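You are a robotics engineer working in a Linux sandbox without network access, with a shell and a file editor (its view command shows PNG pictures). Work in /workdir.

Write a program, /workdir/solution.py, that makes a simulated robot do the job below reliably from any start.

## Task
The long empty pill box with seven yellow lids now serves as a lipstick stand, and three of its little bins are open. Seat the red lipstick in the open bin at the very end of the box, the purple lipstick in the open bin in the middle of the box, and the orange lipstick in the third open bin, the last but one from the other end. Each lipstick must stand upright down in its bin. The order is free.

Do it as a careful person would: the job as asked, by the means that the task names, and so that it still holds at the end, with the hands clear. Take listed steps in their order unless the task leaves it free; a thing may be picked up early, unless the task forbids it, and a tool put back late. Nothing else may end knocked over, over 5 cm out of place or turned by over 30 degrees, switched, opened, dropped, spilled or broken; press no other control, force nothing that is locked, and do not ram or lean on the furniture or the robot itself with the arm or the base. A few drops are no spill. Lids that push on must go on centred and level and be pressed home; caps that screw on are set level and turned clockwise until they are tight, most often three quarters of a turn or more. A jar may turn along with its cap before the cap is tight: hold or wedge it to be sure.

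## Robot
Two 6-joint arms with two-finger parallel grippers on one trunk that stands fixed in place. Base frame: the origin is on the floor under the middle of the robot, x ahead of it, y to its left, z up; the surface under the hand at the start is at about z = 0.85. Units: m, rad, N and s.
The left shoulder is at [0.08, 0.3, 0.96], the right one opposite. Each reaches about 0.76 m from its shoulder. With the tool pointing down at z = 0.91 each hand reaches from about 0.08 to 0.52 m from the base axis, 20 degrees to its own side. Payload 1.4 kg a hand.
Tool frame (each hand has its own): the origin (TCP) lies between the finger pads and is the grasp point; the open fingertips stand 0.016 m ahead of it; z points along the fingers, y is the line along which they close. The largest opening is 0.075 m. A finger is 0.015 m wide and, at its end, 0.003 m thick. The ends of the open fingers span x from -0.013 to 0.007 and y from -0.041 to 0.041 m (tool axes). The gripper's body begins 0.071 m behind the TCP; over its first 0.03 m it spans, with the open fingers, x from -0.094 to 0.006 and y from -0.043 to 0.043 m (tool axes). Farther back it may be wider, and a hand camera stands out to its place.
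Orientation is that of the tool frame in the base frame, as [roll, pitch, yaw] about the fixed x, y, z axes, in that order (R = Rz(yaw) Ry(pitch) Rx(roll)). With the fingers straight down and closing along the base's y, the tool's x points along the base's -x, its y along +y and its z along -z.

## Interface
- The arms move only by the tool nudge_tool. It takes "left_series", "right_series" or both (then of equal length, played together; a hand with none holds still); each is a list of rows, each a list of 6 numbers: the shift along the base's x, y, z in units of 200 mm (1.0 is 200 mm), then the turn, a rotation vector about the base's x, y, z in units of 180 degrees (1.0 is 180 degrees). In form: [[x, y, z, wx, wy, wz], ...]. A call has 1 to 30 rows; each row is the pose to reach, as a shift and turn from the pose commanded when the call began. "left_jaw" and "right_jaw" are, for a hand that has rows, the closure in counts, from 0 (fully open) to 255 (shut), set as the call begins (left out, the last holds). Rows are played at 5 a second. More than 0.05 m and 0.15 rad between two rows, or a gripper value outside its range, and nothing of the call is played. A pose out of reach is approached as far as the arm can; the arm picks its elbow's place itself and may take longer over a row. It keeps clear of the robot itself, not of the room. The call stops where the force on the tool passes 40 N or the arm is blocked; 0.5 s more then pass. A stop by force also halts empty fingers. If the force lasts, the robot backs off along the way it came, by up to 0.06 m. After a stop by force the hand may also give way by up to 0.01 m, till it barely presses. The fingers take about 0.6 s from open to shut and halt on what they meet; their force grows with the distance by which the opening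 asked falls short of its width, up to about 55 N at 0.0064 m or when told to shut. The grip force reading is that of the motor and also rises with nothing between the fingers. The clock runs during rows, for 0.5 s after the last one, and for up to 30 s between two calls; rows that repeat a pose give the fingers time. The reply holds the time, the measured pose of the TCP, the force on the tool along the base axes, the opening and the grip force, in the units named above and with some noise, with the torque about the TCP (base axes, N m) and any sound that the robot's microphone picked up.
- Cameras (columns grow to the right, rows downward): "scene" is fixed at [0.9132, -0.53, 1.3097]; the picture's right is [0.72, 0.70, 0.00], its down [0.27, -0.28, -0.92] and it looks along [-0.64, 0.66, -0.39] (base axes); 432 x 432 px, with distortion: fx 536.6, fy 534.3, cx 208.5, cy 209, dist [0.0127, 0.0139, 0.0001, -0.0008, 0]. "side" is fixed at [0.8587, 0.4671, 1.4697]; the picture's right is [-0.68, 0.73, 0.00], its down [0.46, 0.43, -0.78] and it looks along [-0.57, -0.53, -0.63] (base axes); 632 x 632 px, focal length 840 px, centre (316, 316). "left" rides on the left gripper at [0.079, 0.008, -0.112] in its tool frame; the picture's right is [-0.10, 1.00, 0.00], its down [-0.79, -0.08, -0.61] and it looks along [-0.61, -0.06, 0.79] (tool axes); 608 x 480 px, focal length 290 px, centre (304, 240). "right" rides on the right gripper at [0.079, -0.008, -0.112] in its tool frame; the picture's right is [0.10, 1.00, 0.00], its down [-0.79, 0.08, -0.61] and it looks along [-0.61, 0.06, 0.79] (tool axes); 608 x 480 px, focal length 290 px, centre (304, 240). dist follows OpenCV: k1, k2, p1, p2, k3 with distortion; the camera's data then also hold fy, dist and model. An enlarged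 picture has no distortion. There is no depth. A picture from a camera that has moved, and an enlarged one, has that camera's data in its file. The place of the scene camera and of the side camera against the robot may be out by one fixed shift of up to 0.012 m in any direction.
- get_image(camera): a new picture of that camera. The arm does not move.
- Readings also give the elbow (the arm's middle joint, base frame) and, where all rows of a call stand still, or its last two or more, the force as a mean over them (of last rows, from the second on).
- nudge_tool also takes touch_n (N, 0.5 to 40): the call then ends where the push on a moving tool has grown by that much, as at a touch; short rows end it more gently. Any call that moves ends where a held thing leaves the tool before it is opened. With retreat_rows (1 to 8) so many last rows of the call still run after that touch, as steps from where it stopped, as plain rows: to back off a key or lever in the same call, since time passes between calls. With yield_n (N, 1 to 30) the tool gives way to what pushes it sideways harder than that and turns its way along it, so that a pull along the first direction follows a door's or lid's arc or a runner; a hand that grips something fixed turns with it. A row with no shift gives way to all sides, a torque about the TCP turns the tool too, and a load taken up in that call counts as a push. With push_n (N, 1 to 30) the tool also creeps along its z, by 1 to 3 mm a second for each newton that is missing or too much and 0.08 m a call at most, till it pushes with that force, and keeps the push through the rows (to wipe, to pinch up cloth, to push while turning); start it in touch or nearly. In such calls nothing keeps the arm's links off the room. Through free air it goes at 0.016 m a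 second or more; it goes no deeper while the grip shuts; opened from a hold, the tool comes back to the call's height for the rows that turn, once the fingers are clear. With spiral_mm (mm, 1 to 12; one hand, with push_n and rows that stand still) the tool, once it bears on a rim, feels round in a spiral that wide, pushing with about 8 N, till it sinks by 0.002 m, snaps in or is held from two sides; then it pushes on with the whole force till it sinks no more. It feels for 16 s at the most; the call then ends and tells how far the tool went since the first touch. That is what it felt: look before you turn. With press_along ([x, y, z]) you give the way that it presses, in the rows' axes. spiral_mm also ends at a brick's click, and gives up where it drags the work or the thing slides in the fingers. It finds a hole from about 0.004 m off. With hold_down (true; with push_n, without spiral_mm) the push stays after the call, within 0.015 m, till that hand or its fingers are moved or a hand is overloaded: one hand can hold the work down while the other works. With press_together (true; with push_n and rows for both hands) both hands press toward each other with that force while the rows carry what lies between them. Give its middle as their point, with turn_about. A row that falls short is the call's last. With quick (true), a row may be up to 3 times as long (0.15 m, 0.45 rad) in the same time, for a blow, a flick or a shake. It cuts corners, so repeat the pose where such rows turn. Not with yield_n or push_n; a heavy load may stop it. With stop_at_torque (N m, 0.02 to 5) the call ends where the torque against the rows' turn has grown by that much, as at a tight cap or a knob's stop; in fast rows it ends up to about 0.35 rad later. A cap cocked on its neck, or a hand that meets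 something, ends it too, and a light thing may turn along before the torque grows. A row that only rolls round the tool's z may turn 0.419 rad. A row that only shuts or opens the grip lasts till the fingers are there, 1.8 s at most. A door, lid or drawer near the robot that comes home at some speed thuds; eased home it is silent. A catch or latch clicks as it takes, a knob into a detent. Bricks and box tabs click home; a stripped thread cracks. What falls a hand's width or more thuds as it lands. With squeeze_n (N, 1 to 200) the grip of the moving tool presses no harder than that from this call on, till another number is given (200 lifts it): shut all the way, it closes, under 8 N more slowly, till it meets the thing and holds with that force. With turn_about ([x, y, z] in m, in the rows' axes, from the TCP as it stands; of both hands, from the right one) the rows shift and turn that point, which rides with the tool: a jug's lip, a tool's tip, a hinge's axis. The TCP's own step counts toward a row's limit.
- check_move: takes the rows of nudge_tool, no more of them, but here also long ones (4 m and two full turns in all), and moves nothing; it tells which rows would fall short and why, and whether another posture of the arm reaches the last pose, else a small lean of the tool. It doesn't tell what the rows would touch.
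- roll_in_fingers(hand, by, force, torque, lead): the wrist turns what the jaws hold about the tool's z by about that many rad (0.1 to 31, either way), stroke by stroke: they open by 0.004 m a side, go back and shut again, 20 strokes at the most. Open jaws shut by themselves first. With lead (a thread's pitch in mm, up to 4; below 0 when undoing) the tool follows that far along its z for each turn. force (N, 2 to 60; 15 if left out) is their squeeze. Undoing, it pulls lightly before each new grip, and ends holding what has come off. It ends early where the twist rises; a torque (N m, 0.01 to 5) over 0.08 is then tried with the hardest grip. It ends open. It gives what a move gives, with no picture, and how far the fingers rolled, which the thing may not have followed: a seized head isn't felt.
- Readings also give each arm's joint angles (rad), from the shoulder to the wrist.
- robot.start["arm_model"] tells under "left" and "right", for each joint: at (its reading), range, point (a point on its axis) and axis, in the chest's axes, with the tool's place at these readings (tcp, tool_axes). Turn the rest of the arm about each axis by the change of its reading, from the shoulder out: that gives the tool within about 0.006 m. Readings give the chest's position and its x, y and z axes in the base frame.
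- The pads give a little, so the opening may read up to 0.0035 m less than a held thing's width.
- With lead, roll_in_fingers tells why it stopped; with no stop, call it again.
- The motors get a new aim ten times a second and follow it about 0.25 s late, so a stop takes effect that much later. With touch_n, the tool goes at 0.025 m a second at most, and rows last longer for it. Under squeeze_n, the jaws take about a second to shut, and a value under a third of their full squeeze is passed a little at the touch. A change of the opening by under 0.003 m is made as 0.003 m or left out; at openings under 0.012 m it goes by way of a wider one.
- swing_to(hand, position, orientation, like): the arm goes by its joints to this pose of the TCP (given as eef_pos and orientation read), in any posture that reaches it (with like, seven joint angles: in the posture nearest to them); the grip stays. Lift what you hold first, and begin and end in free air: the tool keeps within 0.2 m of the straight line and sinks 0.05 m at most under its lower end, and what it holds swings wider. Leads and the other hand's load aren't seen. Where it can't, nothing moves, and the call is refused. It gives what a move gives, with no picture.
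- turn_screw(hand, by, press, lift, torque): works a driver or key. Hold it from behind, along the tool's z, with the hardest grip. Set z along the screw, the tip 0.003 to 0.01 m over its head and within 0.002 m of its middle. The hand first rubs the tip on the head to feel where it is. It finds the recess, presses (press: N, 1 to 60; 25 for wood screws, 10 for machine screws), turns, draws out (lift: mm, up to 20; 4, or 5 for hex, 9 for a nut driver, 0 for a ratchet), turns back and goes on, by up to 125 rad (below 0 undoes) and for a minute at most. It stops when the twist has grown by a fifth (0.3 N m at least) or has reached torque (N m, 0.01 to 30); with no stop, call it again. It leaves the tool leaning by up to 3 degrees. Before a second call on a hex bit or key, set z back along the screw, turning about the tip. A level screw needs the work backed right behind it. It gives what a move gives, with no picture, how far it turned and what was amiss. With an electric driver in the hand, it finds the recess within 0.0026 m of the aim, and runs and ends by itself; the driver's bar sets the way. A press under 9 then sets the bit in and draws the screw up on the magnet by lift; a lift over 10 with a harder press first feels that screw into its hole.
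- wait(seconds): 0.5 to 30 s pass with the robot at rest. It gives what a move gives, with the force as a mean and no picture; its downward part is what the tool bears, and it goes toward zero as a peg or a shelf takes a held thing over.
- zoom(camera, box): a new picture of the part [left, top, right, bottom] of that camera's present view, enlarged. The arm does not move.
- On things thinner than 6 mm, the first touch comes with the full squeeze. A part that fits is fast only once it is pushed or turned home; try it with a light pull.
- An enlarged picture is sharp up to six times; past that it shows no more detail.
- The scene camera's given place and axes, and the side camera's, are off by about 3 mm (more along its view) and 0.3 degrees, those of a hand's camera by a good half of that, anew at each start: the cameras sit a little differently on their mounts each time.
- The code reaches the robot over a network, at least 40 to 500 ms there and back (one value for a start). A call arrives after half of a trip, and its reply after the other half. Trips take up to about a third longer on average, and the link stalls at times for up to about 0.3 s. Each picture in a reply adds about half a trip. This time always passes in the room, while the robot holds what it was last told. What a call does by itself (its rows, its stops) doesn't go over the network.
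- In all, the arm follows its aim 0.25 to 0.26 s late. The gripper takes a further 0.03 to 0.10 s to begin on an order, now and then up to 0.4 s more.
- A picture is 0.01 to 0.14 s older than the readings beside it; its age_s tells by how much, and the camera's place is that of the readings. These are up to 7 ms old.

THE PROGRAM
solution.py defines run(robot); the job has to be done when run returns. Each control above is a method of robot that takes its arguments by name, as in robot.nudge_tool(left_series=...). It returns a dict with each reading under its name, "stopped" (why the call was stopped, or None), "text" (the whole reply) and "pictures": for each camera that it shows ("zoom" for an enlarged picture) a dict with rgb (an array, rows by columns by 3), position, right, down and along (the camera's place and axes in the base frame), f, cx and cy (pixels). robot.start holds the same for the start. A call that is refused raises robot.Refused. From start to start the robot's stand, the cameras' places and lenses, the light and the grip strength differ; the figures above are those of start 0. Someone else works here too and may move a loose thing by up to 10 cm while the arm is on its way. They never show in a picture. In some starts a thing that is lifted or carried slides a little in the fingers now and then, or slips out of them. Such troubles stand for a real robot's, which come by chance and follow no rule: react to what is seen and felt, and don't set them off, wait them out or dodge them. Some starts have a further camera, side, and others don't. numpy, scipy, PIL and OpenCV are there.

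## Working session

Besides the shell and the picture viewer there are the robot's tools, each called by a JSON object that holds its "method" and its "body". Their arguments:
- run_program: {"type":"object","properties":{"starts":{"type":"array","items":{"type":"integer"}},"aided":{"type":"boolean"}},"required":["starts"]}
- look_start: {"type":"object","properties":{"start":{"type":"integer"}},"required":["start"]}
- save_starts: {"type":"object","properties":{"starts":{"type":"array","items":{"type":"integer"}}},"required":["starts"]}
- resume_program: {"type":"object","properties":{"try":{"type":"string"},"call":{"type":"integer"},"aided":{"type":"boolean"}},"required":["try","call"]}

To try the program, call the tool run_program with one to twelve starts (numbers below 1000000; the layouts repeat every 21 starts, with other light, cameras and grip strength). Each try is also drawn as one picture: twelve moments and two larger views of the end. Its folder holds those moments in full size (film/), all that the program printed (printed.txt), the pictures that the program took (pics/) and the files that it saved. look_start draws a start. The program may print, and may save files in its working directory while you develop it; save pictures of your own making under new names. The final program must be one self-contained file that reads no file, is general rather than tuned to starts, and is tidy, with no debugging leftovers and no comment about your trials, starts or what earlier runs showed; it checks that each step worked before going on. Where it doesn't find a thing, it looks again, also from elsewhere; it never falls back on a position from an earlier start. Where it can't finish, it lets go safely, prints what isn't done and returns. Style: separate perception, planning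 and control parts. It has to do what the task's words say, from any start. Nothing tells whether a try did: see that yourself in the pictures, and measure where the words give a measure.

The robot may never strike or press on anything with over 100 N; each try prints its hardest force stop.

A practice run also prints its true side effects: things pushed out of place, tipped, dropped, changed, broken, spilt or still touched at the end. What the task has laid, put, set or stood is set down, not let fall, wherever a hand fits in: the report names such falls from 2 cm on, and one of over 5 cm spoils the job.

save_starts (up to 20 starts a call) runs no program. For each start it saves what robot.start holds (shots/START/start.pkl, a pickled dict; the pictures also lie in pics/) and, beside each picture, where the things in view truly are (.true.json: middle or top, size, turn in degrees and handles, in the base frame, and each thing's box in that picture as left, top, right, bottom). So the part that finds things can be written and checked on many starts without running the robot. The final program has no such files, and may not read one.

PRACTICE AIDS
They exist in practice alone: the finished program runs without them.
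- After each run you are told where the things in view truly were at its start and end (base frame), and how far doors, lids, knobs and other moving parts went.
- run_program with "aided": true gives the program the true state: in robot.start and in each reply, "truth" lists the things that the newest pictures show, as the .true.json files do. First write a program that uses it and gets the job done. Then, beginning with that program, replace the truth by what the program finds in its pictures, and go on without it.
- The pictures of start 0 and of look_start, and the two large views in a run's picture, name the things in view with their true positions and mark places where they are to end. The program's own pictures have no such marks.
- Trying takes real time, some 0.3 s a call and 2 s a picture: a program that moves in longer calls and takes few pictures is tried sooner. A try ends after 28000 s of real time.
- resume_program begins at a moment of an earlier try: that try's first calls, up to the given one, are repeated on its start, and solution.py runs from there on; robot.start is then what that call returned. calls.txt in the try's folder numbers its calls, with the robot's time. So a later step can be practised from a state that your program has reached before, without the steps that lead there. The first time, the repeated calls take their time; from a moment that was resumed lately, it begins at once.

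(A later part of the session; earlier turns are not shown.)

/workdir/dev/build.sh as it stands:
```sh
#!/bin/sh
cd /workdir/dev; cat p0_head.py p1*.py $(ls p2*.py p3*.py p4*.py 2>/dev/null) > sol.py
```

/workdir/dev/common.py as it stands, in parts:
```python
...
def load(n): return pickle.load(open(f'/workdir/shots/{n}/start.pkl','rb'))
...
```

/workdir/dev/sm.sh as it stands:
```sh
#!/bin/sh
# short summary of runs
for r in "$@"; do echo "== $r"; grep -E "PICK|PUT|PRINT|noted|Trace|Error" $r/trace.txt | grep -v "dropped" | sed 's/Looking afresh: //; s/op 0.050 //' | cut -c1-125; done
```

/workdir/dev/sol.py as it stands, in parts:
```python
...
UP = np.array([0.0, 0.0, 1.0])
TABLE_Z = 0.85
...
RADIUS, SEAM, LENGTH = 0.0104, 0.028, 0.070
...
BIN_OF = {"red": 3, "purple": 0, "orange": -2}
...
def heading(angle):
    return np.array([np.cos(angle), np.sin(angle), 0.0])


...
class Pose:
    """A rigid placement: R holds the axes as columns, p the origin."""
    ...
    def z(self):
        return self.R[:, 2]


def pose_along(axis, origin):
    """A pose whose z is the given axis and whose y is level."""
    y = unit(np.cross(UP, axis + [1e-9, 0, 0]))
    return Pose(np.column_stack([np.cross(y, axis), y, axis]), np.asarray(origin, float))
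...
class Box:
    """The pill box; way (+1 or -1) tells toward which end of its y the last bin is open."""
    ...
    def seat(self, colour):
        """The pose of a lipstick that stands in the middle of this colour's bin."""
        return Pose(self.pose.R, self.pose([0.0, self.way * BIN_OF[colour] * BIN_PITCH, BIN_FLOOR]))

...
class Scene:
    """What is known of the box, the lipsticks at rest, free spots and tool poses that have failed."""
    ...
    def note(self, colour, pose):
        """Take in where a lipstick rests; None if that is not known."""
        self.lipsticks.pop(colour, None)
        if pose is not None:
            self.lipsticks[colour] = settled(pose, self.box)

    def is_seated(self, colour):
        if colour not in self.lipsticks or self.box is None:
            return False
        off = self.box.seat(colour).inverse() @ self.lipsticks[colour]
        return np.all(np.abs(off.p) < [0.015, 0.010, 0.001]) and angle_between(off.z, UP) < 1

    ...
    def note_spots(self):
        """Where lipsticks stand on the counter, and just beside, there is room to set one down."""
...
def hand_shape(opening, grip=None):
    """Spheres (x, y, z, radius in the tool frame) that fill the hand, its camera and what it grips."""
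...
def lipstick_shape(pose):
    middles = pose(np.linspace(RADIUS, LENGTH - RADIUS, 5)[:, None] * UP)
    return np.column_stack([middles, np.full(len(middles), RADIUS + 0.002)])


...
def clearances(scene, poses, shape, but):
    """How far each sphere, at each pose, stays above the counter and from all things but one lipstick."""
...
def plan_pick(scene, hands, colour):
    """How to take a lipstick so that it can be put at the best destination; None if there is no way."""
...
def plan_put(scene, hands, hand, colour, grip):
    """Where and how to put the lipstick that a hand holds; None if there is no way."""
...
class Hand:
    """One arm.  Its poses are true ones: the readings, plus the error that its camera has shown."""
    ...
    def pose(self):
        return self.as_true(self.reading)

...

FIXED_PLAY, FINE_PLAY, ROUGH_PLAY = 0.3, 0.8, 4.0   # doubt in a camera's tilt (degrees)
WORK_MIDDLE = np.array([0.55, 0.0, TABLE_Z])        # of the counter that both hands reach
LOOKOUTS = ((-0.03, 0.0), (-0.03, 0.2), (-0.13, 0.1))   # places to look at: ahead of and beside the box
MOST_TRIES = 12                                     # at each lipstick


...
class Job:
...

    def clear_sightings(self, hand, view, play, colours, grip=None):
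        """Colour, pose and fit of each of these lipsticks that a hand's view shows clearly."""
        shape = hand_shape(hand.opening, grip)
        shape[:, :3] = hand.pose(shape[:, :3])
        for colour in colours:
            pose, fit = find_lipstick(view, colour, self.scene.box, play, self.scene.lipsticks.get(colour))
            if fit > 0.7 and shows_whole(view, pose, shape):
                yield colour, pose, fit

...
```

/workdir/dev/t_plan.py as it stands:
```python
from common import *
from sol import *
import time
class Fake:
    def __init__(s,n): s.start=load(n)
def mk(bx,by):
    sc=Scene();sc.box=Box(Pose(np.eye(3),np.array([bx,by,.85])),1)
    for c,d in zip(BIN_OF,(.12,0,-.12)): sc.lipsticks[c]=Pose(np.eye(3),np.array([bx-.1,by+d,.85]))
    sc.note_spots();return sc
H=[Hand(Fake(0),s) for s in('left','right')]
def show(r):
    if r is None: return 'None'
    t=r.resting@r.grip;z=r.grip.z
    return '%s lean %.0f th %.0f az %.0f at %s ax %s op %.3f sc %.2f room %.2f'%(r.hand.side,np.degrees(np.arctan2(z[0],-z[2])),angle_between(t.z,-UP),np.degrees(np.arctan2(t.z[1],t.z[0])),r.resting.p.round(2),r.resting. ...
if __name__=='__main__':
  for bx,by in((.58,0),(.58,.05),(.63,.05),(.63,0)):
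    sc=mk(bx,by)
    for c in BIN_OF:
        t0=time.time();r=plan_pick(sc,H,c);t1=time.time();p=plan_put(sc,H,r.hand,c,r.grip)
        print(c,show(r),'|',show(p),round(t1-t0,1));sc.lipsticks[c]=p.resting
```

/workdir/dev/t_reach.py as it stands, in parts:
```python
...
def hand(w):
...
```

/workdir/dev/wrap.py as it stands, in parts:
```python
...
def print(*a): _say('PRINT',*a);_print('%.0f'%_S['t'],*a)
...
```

{"method": "run_program", "body": {"starts": [65,66,67,68]}}

```text
start 65: the program ran to its end; ended at 401 s after 177 calls; force stops 0; side effects: none; picture: runs/019_start65/film.png
truly, at the start (base frame, m): red lipstick middle [0.48, 0.12, 0.882], turned -90.0 degrees; monday cell of the morning pill box top [0.58, 0.095, 0.853], turned -90.0 degrees; purple lipstick middle [0.48, 0.0, 0.882], turned -90.0 degrees; thursday cell of the morning pill box top [0.58, 0.0, 0.853], turned -90.0 degrees; orange lipstick middle [0.48, -0.12, 0.882], turned -90.0 degrees; saturday cell of the morning pill box top [0.58, -0.063, 0.853], turned -90.0 degrees; lipstick cap middle [0.48, 0.12, 0.899], turned -90.0 degrees; lipstick cap middle [0.48, -0.12, 0.899], turned -90.0 degrees; oils drawer middle [0.571, 0.314, 0.716], slid to 0.0 (shut 0.0, open 0.312); cuticle pusher middle [0.655, 0.298, 0.854], turned -86.0 degrees; sunday lid of the morning pill box middle [0.577, -0.095, 0.872], turned to -0.0 degrees (shut 0.0, open 115.0); battery drawer middle [0.571, -0.164, 0.716], slid to 0.0 (shut 0.0, open 0.312); monday lid of the morning pill box middle [0.611, 0.095, 0.892], turned to 115.0 degrees (shut 0.0, open 115.0); tuesday lid of the morning pill box middle [0.577, 0.064, 0.872], turned to -0.0 degrees (shut 0.0, open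 115.0); lipstick cap middle [0.48, 0.0, 0.899], turned -90.0 degrees; saturday lid of the morning pill box middle [0.611, -0.063, 0.892], turned to 115.0 degrees (shut 0.0, open 115.0)
truly, at the end (base frame, m): red lipstick middle [0.578, 0.097, 0.885], turned -98.0 degrees; monday cell of the morning pill box top [0.58, 0.095, 0.853], turned -90.0 degrees; purple lipstick middle [0.582, -0.001, 0.885], turned -23.0 degrees; thursday cell of the morning pill box top [0.58, 0.0, 0.853], turned -90.0 degrees; orange lipstick middle [0.578, -0.062, 0.885], turned 164.0 degrees; saturday cell of the morning pill box top [0.58, -0.063, 0.853], turned -90.0 degrees; lipstick cap middle [0.578, 0.097, 0.902], turned -98.0 degrees; sunday lid of the morning pill box middle [0.576, -0.095, 0.872], turned to -0.0 degrees (shut 0.0, open 115.0); lipstick cap middle [0.578, -0.062, 0.902], turned 164.0 degrees; cuticle pusher middle [0.655, 0.298, 0.854], turned -86.0 degrees; rechargeable battery middle [0.672, -0.259, 0.857], turned 80.0 degrees; monday lid of the morning pill box middle [0.611, 0.095, 0.892], turned to 115.0 degrees (shut 0.0, open 115.0); rechargeable battery middle [0.672, -0.199, 0.857], turned -82.0 degrees; saturday lid of the morning pill box middle [0.611, -0.063, 0.892], turned to 115.0 degrees (shut 0.0, open 115.0); tuesday lid of the morning pill box middle [0.577, 0.063, 0.872], turned to -0.0 degrees (shut 0.0, open 115.0); rechargeable battery middle [0.688, -0.291, 0.857], turned -70.0 degrees
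truly, parts that move: oils drawer slides from 0 (shut) to 312 (open) mm: 0 at the start, 0 to 0 on the way, 0 at the end; sunday lid of the morning pill box turns from 0 (shut) to 115 (open) degrees: -0 at the start, -0 to -0 on the way, -0 at the end; battery drawer slides from 0 (shut) to 312 (open) mm: 0 at the start, 0 to 0 on the way, 0 at the end; monday lid of the morning pill box turns from 0 (shut) to 115 (open) degrees: 115 at the start, 115 to 115 on the way, 115 at the end; tuesday lid of the morning pill box turns from 0 (shut) to 115 (open) degrees: -0 at the start, -0 to -0 on the way, -0 at the end; saturday lid of the morning pill box turns from 0 (shut) to 115 (open) degrees: 115 at the start, 115 to 115 on the way, 115 at the end; friday lid of the morning pill box turns from 0 (shut) to 115 (open) degrees: -0 at the start, -0 to -0 on the way, -0 at the end; wednesday lid of the morning pill box turns from 0 (shut) to 115 (open) degrees: -0 at the start, -0 to -0 on the way, -0 at the end
48 Looking afresh: dropped red at 0.80.
91 Looking afresh: dropped purple at 0.78.
134 Looking afresh: dropped orange at 0.69.
401 All three lipsticks stand in their bins.

start 66: the program ran to its end; ended at 397 s after 211 calls; force stops 0; side effects: none; picture: runs/019_start66/film.png
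truly, at the start (base frame, m): red lipstick middle [0.48, 0.17, 0.882], turned -90.0 degrees; monday cell of the morning pill box top [0.58, 0.145, 0.853], turned -90.0 degrees; purple lipstick middle [0.48, 0.05, 0.882], turned -90.0 degrees; thursday cell of the morning pill box top [0.58, 0.05, 0.853], turned -90.0 degrees; orange lipstick middle [0.48, -0.07, 0.882], turned -90.0 degrees; saturday cell of the morning pill box top [0.58, -0.013, 0.853], turned -90.0 degrees; lipstick cap middle [0.48, 0.17, 0.899], turned -90.0 degrees; lipstick cap middle [0.48, -0.07, 0.899], turned -90.0 degrees; tuesday lid of the morning pill box middle [0.577, 0.114, 0.872], turned to -0.0 degrees (shut 0.0, open 115.0); monday lid of the morning pill box middle [0.611, 0.145, 0.892], turned to 115.0 degrees (shut 0.0, open 115.0); lipstick cap middle [0.48, 0.05, 0.899], turned -90.0 degrees; cuticle pusher middle [0.655, 0.348, 0.854], turned -86.0 degrees; monday lid of the evening pill box middle [0.466, -0.555, 0.872], turned to -0.0 degrees (shut 0.0, open 115.0); wednesday lid of the morning pill box middle [0.577, 0.082, 0.872], turned to -0.0 degrees (shut 0.0, open 115.0); rechargeable battery middle [0.672, -0.209, 0.857], turned 80.0 degrees; tuesday lid of the evening pill box middle [0.466, -0.586, 0.872], turned to -0.0 degrees (shut 0.0, open 115.0)
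truly, at the end (base frame, m): red lipstick middle [0.578, 0.144, 0.885], turned -30.0 degrees; monday cell of the morning pill box top [0.579, 0.145, 0.853], turned -90.0 degrees; purple lipstick middle [0.577, 0.051, 0.885], turned -157.0 degrees; thursday cell of the morning pill box top [0.579, 0.05, 0.853], turned -90.0 degrees; orange lipstick middle [0.581, -0.013, 0.885], turned 109.0 degrees; saturday cell of the morning pill box top [0.58, -0.013, 0.853], turned -90.0 degrees; lipstick cap middle [0.578, 0.144, 0.902], turned -30.0 degrees; monday lid of the morning pill box middle [0.61, 0.145, 0.892], turned to 115.0 degrees (shut 0.0, open 115.0); tuesday lid of the morning pill box middle [0.576, 0.113, 0.872], turned to -0.0 degrees (shut 0.0, open 115.0); wednesday lid of the morning pill box middle [0.576, 0.082, 0.872], turned to -0.0 degrees (shut 0.0, open 115.0); cuticle pusher middle [0.655, 0.348, 0.854], turned -86.0 degrees; monday lid of the evening pill box middle [0.466, -0.555, 0.872], turned to -0.0 degrees (shut 0.0, open 115.0); lipstick cap middle [0.577, 0.051, 0.902], turned -157.0 degrees; rechargeable battery middle [0.672, -0.209, 0.857], turned 80.0 degrees; sunday lid of the morning pill box middle [0.576, -0.045, 0.872], turned to -0.0 degrees (shut 0.0, open 115.0); calcium tablet middle [0.658, -0.417, 0.857], turned -90.0 degrees
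truly, parts that move: tuesday lid of the morning pill box turns from 0 (shut) to 115 (open) degrees: -0 at the start, -0 to -0 on the way, -0 at the end; monday lid of the morning pill box turns from 0 (shut) to 115 (open) degrees: 115 at the start, 115 to 115 on the way, 115 at the end; monday lid of the evening pill box turns from 0 (shut) to 115 (open) degrees: -0 at the start, -0 to -0 on the way, -0 at the end; wednesday lid of the morning pill box turns from 0 (shut) to 115 (open) degrees: -0 at the start, -0 to -0 on the way, -0 at the end; tuesday lid of the evening pill box turns from 0 (shut) to 115 (open) degrees: -0 at the start, -0 to -0 on the way, -0 at the end; battery drawer slides from 0 (shut) to 312 (open) mm: 0 at the start, 0 to 0 on the way, 0 at the end; toothbrush switch slides from 0 (shut) to 8 (open) mm: -0 at the start, -0 to -0 on the way, -0 at the end; thursday lid of the morning pill box turns from 0 (shut) to 115 (open) degrees: 115 at the start, 115 to 115 on the way, 115 at the end
42 Looking afresh: dropped red at 0.97.
78 Looking afresh: dropped purple at 0.81.
115 Looking afresh: dropped orange at 0.82.
183 Looking afresh: stopped in row 9 (left hand): the held thing left the tool; the commanded pose is now the measured one.
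396 All three lipsticks stand in their bins.

start 67: the program ran to its end; ended at 408 s after 198 calls; force stops 0; side effects: none; picture: runs/019_start67/film.png
truly, at the start (base frame, m): red lipstick middle [0.53, 0.12, 0.882], turned -90.0 degrees; monday cell of the morning pill box top [0.63, 0.095, 0.853], turned -90.0 degrees; purple lipstick middle [0.53, 0.0, 0.882], turned -90.0 degrees; thursday cell of the morning pill box top [0.63, 0.0, 0.853], turned -90.0 degrees; orange lipstick middle [0.53, -0.12, 0.882], turned -90.0 degrees; saturday cell of the morning pill box top [0.63, -0.063, 0.853], turned -90.0 degrees; lipstick cap middle [0.53, 0.12, 0.899], turned -90.0 degrees; lipstick cap middle [0.53, -0.12, 0.899], turned -90.0 degrees; oils drawer middle [0.621, 0.314, 0.716], slid to 0.0 (shut 0.0, open 0.312); cuticle pusher middle [0.705, 0.298, 0.854], turned -86.0 degrees; sunday lid of the morning pill box middle [0.627, -0.095, 0.872], turned to -0.0 degrees (shut 0.0, open 115.0); battery drawer middle [0.621, -0.164, 0.716], slid to 0.0 (shut 0.0, open 0.312); monday lid of the evening pill box middle [0.516, -0.605, 0.872], turned to -0.0 degrees (shut 0.0, open 115.0); rechargeable battery middle [0.722, -0.259, 0.857], turned 80.0 degrees; lipstick cap middle [0.53, 0.0, 0.899], turned -90.0 degrees; tuesday lid of the morning pill box middle [0.627, 0.064, 0.872], turned to -0.0 degrees (shut 0.0, open 115.0)
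truly, at the end (base frame, m): red lipstick middle [0.63, 0.094, 0.885], turned 9.0 degrees; monday cell of the morning pill box top [0.63, 0.095, 0.853], turned -90.0 degrees; purple lipstick middle [0.63, -0.001, 0.885], turned -157.0 degrees; thursday cell of the morning pill box top [0.63, 0.0, 0.853], turned -90.0 degrees; orange lipstick middle [0.632, -0.062, 0.885], turned 16.0 degrees; saturday cell of the morning pill box top [0.63, -0.063, 0.853], turned -90.0 degrees; lipstick cap middle [0.63, 0.094, 0.902], turned 9.0 degrees; sunday lid of the morning pill box middle [0.626, -0.095, 0.872], turned to -0.0 degrees (shut 0.0, open 115.0); lipstick cap middle [0.632, -0.062, 0.902], turned 16.0 degrees; cuticle pusher middle [0.705, 0.298, 0.854], turned -86.0 degrees; monday lid of the morning pill box middle [0.661, 0.095, 0.892], turned to 115.0 degrees (shut 0.0, open 115.0); rechargeable battery middle [0.722, -0.259, 0.857], turned 80.0 degrees; tuesday lid of the morning pill box middle [0.626, 0.064, 0.872], turned to -0.0 degrees (shut 0.0, open 115.0); saturday lid of the morning pill box middle [0.661, -0.063, 0.892], turned to 115.0 degrees (shut 0.0, open 115.0); rechargeable battery middle [0.722, -0.199, 0.857], turned -82.0 degrees; monday lid of the evening pill box middle [0.516, -0.605, 0.872], turned to -0.0 degrees (shut 0.0, open 115.0)
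truly, parts that move: oils drawer slides from 0 (shut) to 312 (open) mm: 0 at the start, 0 to 0 on the way, 0 at the end; sunday lid of the morning pill box turns from 0 (shut) to 115 (open) degrees: -0 at the start, -0 to -0 on the way, -0 at the end; battery drawer slides from 0 (shut) to 312 (open) mm: 0 at the start, 0 to 0 on the way, 0 at the end; monday lid of the evening pill box turns from 0 (shut) to 115 (open) degrees: -0 at the start, -0 to -0 on the way, -0 at the end; tuesday lid of the morning pill box turns from 0 (shut) to 115 (open) degrees: -0 at the start, -0 to -0 on the way, -0 at the end; monday lid of the morning pill box turns from 0 (shut) to 115 (open) degrees: 115 at the start, 115 to 115 on the way, 115 at the end; saturday lid of the morning pill box turns from 0 (shut) to 115 (open) degrees: 115 at the start, 115 to 115 on the way, 115 at the end; wednesday lid of the morning pill box turns from 0 (shut) to 115 (open) degrees: -0 at the start, -0 to -0 on the way, -0 at the end
42 Looking afresh: dropped red at 0.67.
77 Looking afresh: dropped purple at 0.68.
116 Looking afresh: dropped orange at 0.67.
177 Looking afresh: there is no way to take the purple lipstick.
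408 All three lipsticks stand in their bins.

start 68: the program ran to its end; ended at 392 s after 184 calls; force stops 0; side effects: none; picture: runs/019_start68/film.png
truly, at the start (base frame, m): red lipstick middle [0.48, 0.12, 0.882], turned -90.0 degrees; monday cell of the morning pill box top [0.58, 0.095, 0.853], turned -90.0 degrees; purple lipstick middle [0.48, 0.0, 0.882], turned -90.0 degrees; thursday cell of the morning pill box top [0.58, 0.0, 0.853], turned -90.0 degrees; orange lipstick middle [0.48, -0.12, 0.882], turned -90.0 degrees; saturday cell of the morning pill box top [0.58, -0.063, 0.853], turned -90.0 degrees; lipstick cap middle [0.48, -0.12, 0.899], turned -90.0 degrees; lipstick cap middle [0.48, 0.12, 0.899], turned -90.0 degrees; oils drawer middle [0.571, 0.314, 0.716], slid to 0.0 (shut 0.0, open 0.312); cuticle pusher middle [0.655, 0.298, 0.854], turned -86.0 degrees; sunday lid of the morning pill box middle [0.577, -0.095, 0.872], turned to -0.0 degrees (shut 0.0, open 115.0); battery drawer middle [0.571, -0.164, 0.716], slid to 0.0 (shut 0.0, open 0.312); monday lid of the morning pill box middle [0.611, 0.095, 0.892], turned to 115.0 degrees (shut 0.0, open 115.0); tuesday lid of the morning pill box middle [0.577, 0.064, 0.872], turned to -0.0 degrees (shut 0.0, open 115.0); calcium tablet middle [0.658, -0.467, 0.857], turned -90.0 degrees; lipstick cap middle [0.48, 0.0, 0.899], turned -90.0 degrees
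truly, at the end (base frame, m): red lipstick middle [0.583, 0.095, 0.885], turned -14.0 degrees; monday cell of the morning pill box top [0.58, 0.095, 0.853], turned -90.0 degrees; purple lipstick middle [0.575, -0.003, 0.885], turned 88.0 degrees; thursday cell of the morning pill box top [0.58, 0.0, 0.853], turned -90.0 degrees; orange lipstick middle [0.581, -0.065, 0.885], turned 48.0 degrees; saturday cell of the morning pill box top [0.58, -0.063, 0.853], turned -90.0 degrees; sunday lid of the morning pill box middle [0.576, -0.095, 0.872], turned to -0.0 degrees (shut 0.0, open 115.0); lipstick cap middle [0.583, 0.095, 0.902], turned -14.0 degrees; lipstick cap middle [0.581, -0.065, 0.902], turned 48.0 degrees; cuticle pusher middle [0.655, 0.298, 0.854], turned -86.0 degrees; rechargeable battery middle [0.672, -0.259, 0.857], turned 80.0 degrees; monday lid of the morning pill box middle [0.611, 0.095, 0.892], turned to 115.0 degrees (shut 0.0, open 115.0); saturday lid of the morning pill box middle [0.611, -0.063, 0.892], turned to 115.0 degrees (shut 0.0, open 115.0); rechargeable battery middle [0.672, -0.199, 0.857], turned -82.0 degrees; rechargeable battery middle [0.688, -0.291, 0.857], turned -70.0 degrees; tuesday lid of the morning pill box middle [0.577, 0.064, 0.872], turned to -0.0 degrees (shut 0.0, open 115.0)
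truly, parts that move: oils drawer slides from 0 (shut) to 312 (open) mm: 0 at the start, 0 to 0 on the way, 0 at the end; sunday lid of the morning pill box turns from 0 (shut) to 115 (open) degrees: -0 at the start, -0 to -0 on the way, -0 at the end; battery drawer slides from 0 (shut) to 312 (open) mm: 0 at the start, 0 to 0 on the way, 0 at the end; monday lid of the morning pill box turns from 0 (shut) to 115 (open) degrees: 115 at the start, 115 to 115 on the way, 115 at the end; tuesday lid of the morning pill box turns from 0 (shut) to 115 (open) degrees: -0 at the start, -0 to -0 on the way, -0 at the end; monday lid of the evening pill box turns from 0 (shut) to 115 (open) degrees: -0 at the start, -0 to -0 on the way, -0 at the end; saturday lid of the morning pill box turns from 0 (shut) to 115 (open) degrees: 115 at the start, 115 to 115 on the way, 115 at the end; friday lid of the morning pill box turns from 0 (shut) to 115 (open) degrees: -0 at the start, -0 to -0 on the way, -0 at the end
47 Looking afresh: dropped red at 0.79.
89 Looking afresh: dropped purple at 0.75.
123 Looking afresh: stopped in row 6 (right hand): the held thing left the tool; the commanded pose is now the measured one.
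392 All three lipsticks stand in their bins.
```

```bash
cd /workdir; dev/sm.sh runs/019_start67 | awk '$1>110' ; for s in 65 66 68; do echo $s; grep noted runs/019_start$s/trace.txt | tail -n +4 | awk '{k=$4; a[k]=$0} END{for(k in a) print a[k]}'; done
```

```text
== runs/019_start67
 122.1 #59   noted red [472.0 180.0 860.4] [-0.7 -0.8 -0.0]
 122.1 #59   noted purple [584.2 32.2 860.4] [-0.4 0.9 0.0]
 122.1 #59   noted orange [538.6 -99.3 860.4] [-0.9 -0.4 0.0]
 122.1 #59 PICK red left lean 55 th 35 az 49 at [472.0 180.0 860.4] ax [-0.7 -0.8 -0.0] sc 1.53
 152.2 #72 PUT red left lean 54 th 54 az -10 at [629.5 91.6 853.0] ax [-0.0 0.0 1.0] sc 3.47
 176.9 #85 PICK purple None
 176.9 #85 PRINT there is no way to take the purple lipstick.
 183.8 #90   noted purple [586.1 35.8 860.4] [-0.4 0.9 -0.0]
 183.8 #90   noted orange [540.2 -96.2 860.4] [-0.9 -0.4 -0.0]
 183.8 #90 PICK orange right lean -45 th 45 az 22 at [540.2 -96.2 860.4] ax [-0.9 -0.4 -0.0] sc 3.26
 204.7 #100 PUT orange right lean -45 th 45 az -45 at [497.1 -120.7 850.0] ax [0.0 0.0 1.0] sc 1.89
 231.6 #115 PICK orange right lean 50 th 50 az 10 at [505.3 -115.6 850.0] ax [0.0 -0.0 1.0] sc 3.48
 259.2 #126 PUT orange right lean 50 th 50 az -1 at [630.5 -59.8 853.0] ax [0.0 -0.0 1.0] sc 3.17
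 277.5 #138 PICK purple left lean -45 th 46 az -59 at [584.5 36.6 860.4] ax [-0.4 0.9 0.0] sc 2.32
 301.7 #149 PUT purple left lean -45 th 45 az 45 at [496.2 180.2 850.0] ax [0.0 0.0 1.0] sc 2.01
 327.4 #164 PICK purple right lean 55 th 55 az 30 at [503.3 175.6 850.0] ax [0.0 -0.0 1.0] sc 3.42
 361.1 #177 PUT purple right lean 54 th 54 az 18 at [622.5 12.2 853.0] ax [-0.0 0.0 1.0] sc 2.67
 407.6 #198 PRINT All three lipsticks stand in their bins.
65
 140.2 #59   noted orange [514.8 -49.0 860.4] [-0.2 1.0 0.0]
 140.2 #59   noted purple [473.7 -65.0 860.4] [-0.6 0.8 -0.0]
  55.1 #23   noted red [582.8 92.8 853.0] [0.0 -0.0 1.0]
66
 189.2 #100   noted orange [536.7 -1.2 860.4] [-0.9 0.3 0.0]
 189.2 #100   noted purple [513.6 95.1 860.4] [-0.7 0.7 -0.0]
 121.2 #60   noted red [580.5 143.9 854.7] [0.0 -0.3 0.9]
68
 129.1 #61   noted orange [533.7 -62.1 860.4] [-1.0 -0.0 0.0]
 129.1 #61   noted purple [491.2 -7.2 860.4] [-1.0 0.0 0.0]
 129.1 #61   noted red [521.7 84.4 860.4] [-1.0 -0.2 -0.0]
```

View /workdir/runs/019_start67/film.png

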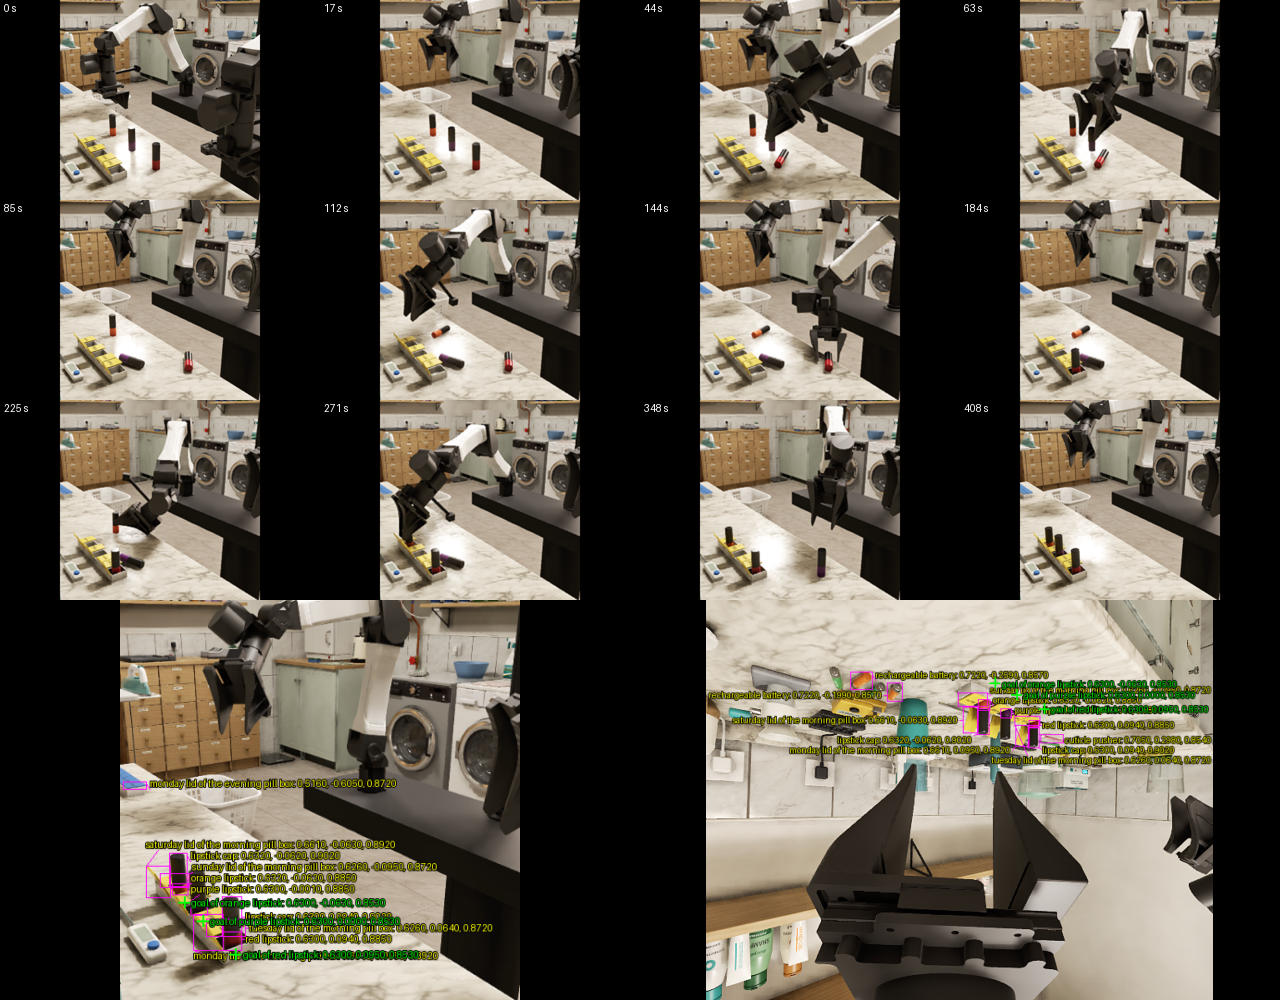

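```bash
cd /workdir/dev; cat t_plan3.py | head -40; cat > t_plan5.py <<'E'
from common import *
from sol import *
from multiprocessing import Pool
import sys
class R: start=load(0)
def scene(k):
    rng=np.random.default_rng(k);x,y=((.58,0),(.63,0),(.58,.05))[k%3];sc=Scene();sc.box=Box(Pose(np.eye(3),np.array([x,y,.85])),1)
    for c,dy in zip(BIN_OF,(.12,0,-.12)): sc.note(c,pose_along(UP,np.array([x-.1,y+dy,.85])))
    sc.note_spots();c=list(BIN_OF)[k//3%3]
    for o in BIN_OF: sc.note(o,sc.box.seat(o))
    sh=lipstick_shape(pose_along(UP,np.zeros(3)))
    while True:
        a=heading(rng.uniform(0,6.28));p=pose_along(a,np.array([x-rng.uniform(.035,.085),y+rng.uniform(-.13,.14),.85+RADIUS])-.035*a)
        if clearances(sc,[p],sh,c)[1].min()>-.0015: break
    sc.note(c,p);return sc,c,p
def go(k):
    sc,c,p=scene(k);hands=[Hand(R,s) for s in('left','right')];hist=[]
    for _ in range(4):
        r=plan_pick(sc,hands,c)
        if r is None: hist.append('none');break
        hist.append('%.0f/%.0f'%(r.opening*1e3,r.grip.p[2]*1e3));sc.note(c,None);q=plan_put(sc,hands,r.hand,c,r.grip);sc.note(c,q.resting)
        if sc.is_seated(c): break
    return k,c,(p([0,0,.035])-sc.box.pose.p).round(3)[:2],p.z.round(2)[:2],sc.box.pose.p[0],sc.is_seated(c),hist
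if __name__=='__main__':
    ks=list(map(int,sys.argv[1:])) or range(150)
    res=Pool(2).map(go,ks,1);print(len(res),sum(r[5] for r in res))
    import collections;print(collections.Counter((r[6][0],len(r[6])) for r in res))
    for r in res:
        if not r[5]: print(r)
E
time python t_plan5.py
```

```text
from t_plan import *
import sys
from multiprocessing import Pool
def cases():
    rng=np.random.default_rng(1);out=[]
    for bx in (.58,.63):
        for c,seated in (('red',()),('purple',('red',)),('orange',('red','purple')),('purple',('red','orange'))):
            sc=mk(bx,0);seat=sc.box.seat(c).p
            def add(name,axis,foot): out.append((bx,c,seated,name,unit(np.array(axis,float)),np.array(foot,float)))
            add('lean-x80',[-.985,0,.17],seat+[.016,0,.02]);add('lean-x67',[-.92,0,.39],seat+[.014,0,.012])
            add('lean+y',[0,.45,.89],seat+[0,-.005,.004]);add('lean+x',[.6,0,.8],seat+[-.009,0,.006])
            add('lids y',[0,1,0],seat+[-.003,-.035,.031]);add('lids x',[-1,0,0],seat+[.035,.03*(1 if c!='red' else -1),.031])
            add('wall',[0,1,0],seat+[-.031,-.03,.0074]);add('lean on wall',[.9,0,.43],seat+[-.065,.0,.006])
            add('foot up on wall',[-.9,0,-.43],seat+[-.003,.0,.036])
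            n=0
            while n<5:
                ax=heading(rng.uniform(0,6.28));mid=np.array([bx-rng.uniform(.03,.15),seat[1]+rng.uniform(-.05,.05),.85+RADIUS])
                if mid[0]+abs(ax[0])*.035+abs(ax[1])*RADIUS>bx-.02: continue
                add('lying %.0f hd %.0f'%((mid[0]-bx)*1e3,np.degrees(np.arctan2(ax[1],ax[0]))),ax,mid-.035*ax);n+=1
    return out
def go(case):
    bx,c,seated,name,axis,foot=case
    sc=mk(bx,0)
    for o in seated: sc.lipsticks[o]=sc.box.seat(o)
    for o in BIN_OF:
        if o!=c and o not in seated and np.linalg.norm(lipstick_shape(pose_along(axis,foot))[:,:2]-sc.lipsticks[o].p[:2],axis=1).min()<.022: return 'skip'
    sc.lipsticks[c]=pose_along(axis,foot);steps=[];t0=time.time()
    while not sc.is_seated(c) and len(steps)<5:
        r=plan_pick(sc,H,c)
        if r is None: steps.append('NONE');break
        p=plan_put(sc,H,r.hand,c,r.grip);z=r.grip.z
        steps.append('%s%.0f@%.0f/%.0f(%.1f,%.1f)'%(r.hand.side[0],np.degrees(np.arctan2(z[0],-z[2])),r.grip.p[2]*1e3,r.opening*1e3,r.score,p.score));sc.note(c,p.resting)
    return '%.2f %s%d %-18s %s %.0fs'%(bx,c[0],len(seated),name,' '.join(steps),time.time()-t0)
if __name__=='__main__':
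    import os
    R=Pool(2).map(go,cases(),1);pickle.dump(R,open('/tmp/plan3.pkl','wb'))
    bad=[r for r in R if 'NONE' in r or r.count('@')>4]
    print(len(R),len(bad));print('\n'.join(bad))
150 150
Counter({('50/52', 2): 102, ('34/35', 2): 15, ('50/52', 1): 15, ('34/52', 2): 13, ('34/52', 1): 2, ('34/18', 3): 1, ('75/35', 2): 1, ('75/35', 3): 1})
real	3m42.399s
user	7m15.729s
sys	0m3.616s
```

```bash
cd /workdir; awk '$1>121 && $1<184' runs/019_start67/trace.txt | grep -E "lip purple|lip orange| box|PICK|PUT" | cut -c1-120
```

```text
 122.1 #57   box ('[629.8 -3.6 846.5]', '[0.0 0.0 0.2]', '0.89')
 122.1 #57   lip purple ('[584.4 32.9 860.4]', '[-21.1 53.3 0.0]', '0.77')
 122.1 #57   lip orange ('[538.9 -98.0 860.4]', '[-52.9 -22.1 -0.0]', '0.94')
 122.1 #58   box ('[628.8 -1.0 850.8]', '[0.3 0.4 0.4]', '0.85')
 122.1 #58   lip purple ('[583.9 32.7 860.4]', '[-22.0 52.9 -0.3]', '0.98')
 122.1 #58   lip orange ('[537.0 -94.8 860.3]', '[-52.7 -22.4 -0.9]', '0.97')
 122.1 #59   box ('[632.9 -10.2 831.4]', '[-2.5 -1.0 0.4]', '0.90')
 122.1 #59   lip purple ('[583.1 30.9 860.4]', '[-21.5 53.1 -0.5]', '0.98')
 122.1 #59   lip orange ('[538.0 -100.2 860.4]', '[-53.5 -20.6 0.2]', '0.89')
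 122.1 #59 PICK red left lean 55 th 35 az 49 at [472.0 180.0 860.4] ax [-0.7 -0.8 -0.0] op 0.050 sc 1.53
 137.3 #63   box None
 137.3 #63   lip purple ('[596.1 24.9 846.2]', '[-19.7 53.5 -6.0]', '0.98')
 137.3 #63   lip orange ('[544.0 -103.2 854.5]', '[-53.2 -21.4 -0.6]', '0.88')
 152.2 #72   box None
 152.2 #72   lip purple ('[591.2 29.0 857.4]', '[-21.7 52.9 -4.1]', '0.98')
 152.2 #72   lip orange None
 152.2 #72 PUT red left lean 54 th 54 az -10 at [629.5 91.6 853.0] ax [-0.0 0.0 1.0] op 0.050 sc 3.47
 163.6 #75   box ('[633.9 -8.5 846.1]', '[-1.5 -0.8 -0.4]', '0.92')
 165.3 #77   box ('[632.4 -5.7 850.0]', '[-0.0 0.1 -0.4]', '0.92')
 170.7 #82   box ('[632.2 -6.5 850.4]', '[-0.1 0.1 -1.1]', '0.89')
 176.9 #85   box ('[631.0 -9.0 849.7]', '[0.2 0.1 -0.8]', '0.91')
 176.9 #85 PICK purple None
 183.8 #88   box ('[631.4 0.9 848.8]', '[-0.0 0.0 0.2]', '0.87')
 183.8 #88   lip purple ('[585.6 35.9 860.4]', '[-19.8 53.8 0.0]', '0.73')
 183.8 #88   lip orange ('[541.1 -93.4 860.4]', '[-52.8 -22.3 -0.1]', '0.93')
 183.8 #89   box ('[630.2 1.4 846.6]', '[1.5 -0.3 0.3]', '0.85')
 183.8 #89   lip purple ('[585.9 36.3 860.4]', '[-21.8 53.0 -0.2]', '0.97')
 183.8 #89   lip orange ('[539.5 -94.3 860.3]', '[-52.9 -21.9 -0.4]', '0.98')
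 183.8 #90   box ('[627.9 -3.9 850.7]', '[-0.2 0.6 0.1]', '0.89')
 183.8 #90   lip purple ('[584.3 33.8 860.4]', '[-21.2 53.2 -0.8]', '0.98')
 183.8 #90   lip orange ('[538.6 -97.9 860.4]', '[-53.2 -21.4 0.3]', '0.90')
 183.8 #90 PICK orange right lean -45 th 45 az 22 at [540.2 -96.2 860.4] ax [-0.9 -0.4 -0.0] op 0.050 sc 3.26
```

```bash
cd /workdir/dev; python - <<'E'
def sub(f,a,b):
    s=open(f).read();assert s.count(a)==1,(f,a,s.count(a));open(f,'w').write(s.replace(a,b))
sub('p4_task.py','''    def clear_sightings(self, hand, view, play, colours, grip=None):
        """Colour, pose and fit of each of these lipsticks that a hand's view shows clearly."""
        shape = hand_shape(hand.opening, grip)
        shape[:, :3] = hand.pose(shape[:, :3])
        for colour in colours:
''','''    def clear_sightings(self, hand, view, play, colours, grip=None):
        """Colour, pose and fit of each of these lipsticks that a hand's levelled view shows clearly."""
        shape = hand_shape(hand.opening, grip)
        shape[:, :3] = hand.pose(shape[:, :3])
        for colour in colours if play == FINE_PLAY else ():
''')
sub('p4_task.py','''FIXED_PLAY, FINE_PLAY, ROUGH_PLAY = 0.3, 0.8, 4.0   # doubt in a camera's tilt (degrees)
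WORK_MIDDLE = np.array([0.55, 0.0, TABLE_Z])        # of the counter that both hands reach
LOOKOUTS = ((-0.03, 0.0), (-0.03, 0.2), (-0.13, 0.1))   # places to look at: ahead of and beside the box
MOST_TRIES = 12                                     # at each lipstick
''','''FIXED_PLAY, FINE_PLAY, ROUGH_PLAY = 0.3, 0.8, 4.0  # doubt in a camera's tilt (degrees)
WORK_MIDDLE = np.array([0.55, 0.0, TABLE_Z])  # of the counter that both hands reach
LOOKOUTS = ((-0.03, 0.0), (-0.03, 0.2), (-0.13, 0.1))  # places to look at: before and beside the box
MOST_TRIES = 12  # at each lipstick
''')
E
./build.sh; awk 'length>105{print FILENAME":"FNR": "length": "$0}' p*.py; python -m pyflakes sol.py 2>&1 | head; python -m pycodestyle --max-line-length=105 sol.py 2>&1 | head -5; grep -n -i -E "start|trial|run\b|debug|print" sol.py
```

```text
p1_percept.py:34: 106:         "orange": hue_in(9.5, 25 + 20 * glare, 2) * ramp(saturation, 0.3, 0.45) * ramp(chroma, 0.1, 0.16),
p1_percept_b.py:191: 107:     """The pose made exact where it is nearly upright in a bin or on the counter, or nearly lying there."""
p1_percept_b.py:246: 112:         return max((point[0] for point in corners + [pose.p for pose in self.lipsticks.values()]), default=0.55)
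p2_plan.py:44: 108:         """Joint angles for each pose, or as near as they come, and their room (rad; -1 if out of reach)."""
p2_plan.py:68: 108:     spheres = [(x, side * (opening + thickness) / 2, z, thickness / 2) for z, low, high, thickness in finger
p2_plan.py:86: 107:         blocks.append((scene.box.pose, [HINGE[0] + LID_SPAN[0], -BOX_HALF[1], 0], [*BOX_HALF, LID_TOP], 0))
p2_plan.py:93: 106:     """How far each sphere, at each pose, stays above the counter and from all things but one lipstick."""
p2_plan.py:117: 106:     for height, opening in ((GRIP_HEIGHT, WIDE), (GRIP_HEIGHT, NARROW), (0.035, NARROW), (0.018, NARROW)):
p2_plan.py:133: 110:     return sum(np.linalg.norm(tool.p - failed.p) < 0.02 and np.linalg.norm(turn_of(tool.R @ failed.R.T)) < 0.4
p2_plan.py:156: 112:     clear = [i for i in np.flatnonzero((above > 0.005) & (apart > 0.002)) if not keeps_failing(scene, tools[i])]
p2_plan.py:173: 107:     """Lists of poses to put a lipstick: in its bin, else standing, else lying handy for standing it up."""
p2_plan.py:182: 111:     yield [turned for pose in roomy(pose_along(UP, spot) for spot in scene.spots) for turned in spun(pose, 15)]
p3_control.py:75: 111:             rows = [[*((aim.p - self.aim.p) / 0.2).tolist(), *(turn_of(aim.R @ self.aim.R.T) / np.pi).tolist()]
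p3_control.py:82: 106:             cut_short = reply["stopped"] or ("out of reach" in reply["text"] and "a pose is out of reach")
p4_task.py:47: 107:             pose, fit = find_lipstick(view, colour, self.scene.box, play, self.scene.lipsticks.get(colour))
p4_task.py:168: 106:         """Look at the held lipstick and the box; returns the grip as it is now, the view and its play."""
python3.13: No module named pyflakes
python3.13: No module named pycodestyle
941:        chest = Pose(np.transpose(robot.start["chest axes"]), np.array(robot.start["chest position"]))
942:        self.kinematics = Kinematics(robot.start["arm_model"][side], chest)
944:        self.take_readings(robot.start)
1071:        self.fixed_cameras = [name for name in ("scene", "side") if name in robot.start["pictures"]]
1324:                print(f"Looking afresh: {mishap}.")
1330:            print(f"The hands are not parked: {mishap}.")
1333:def run(robot):
1337:    print(f"Not seated: {', '.join(undone)}." if undone else "All three lipsticks stand in their bins.")
```

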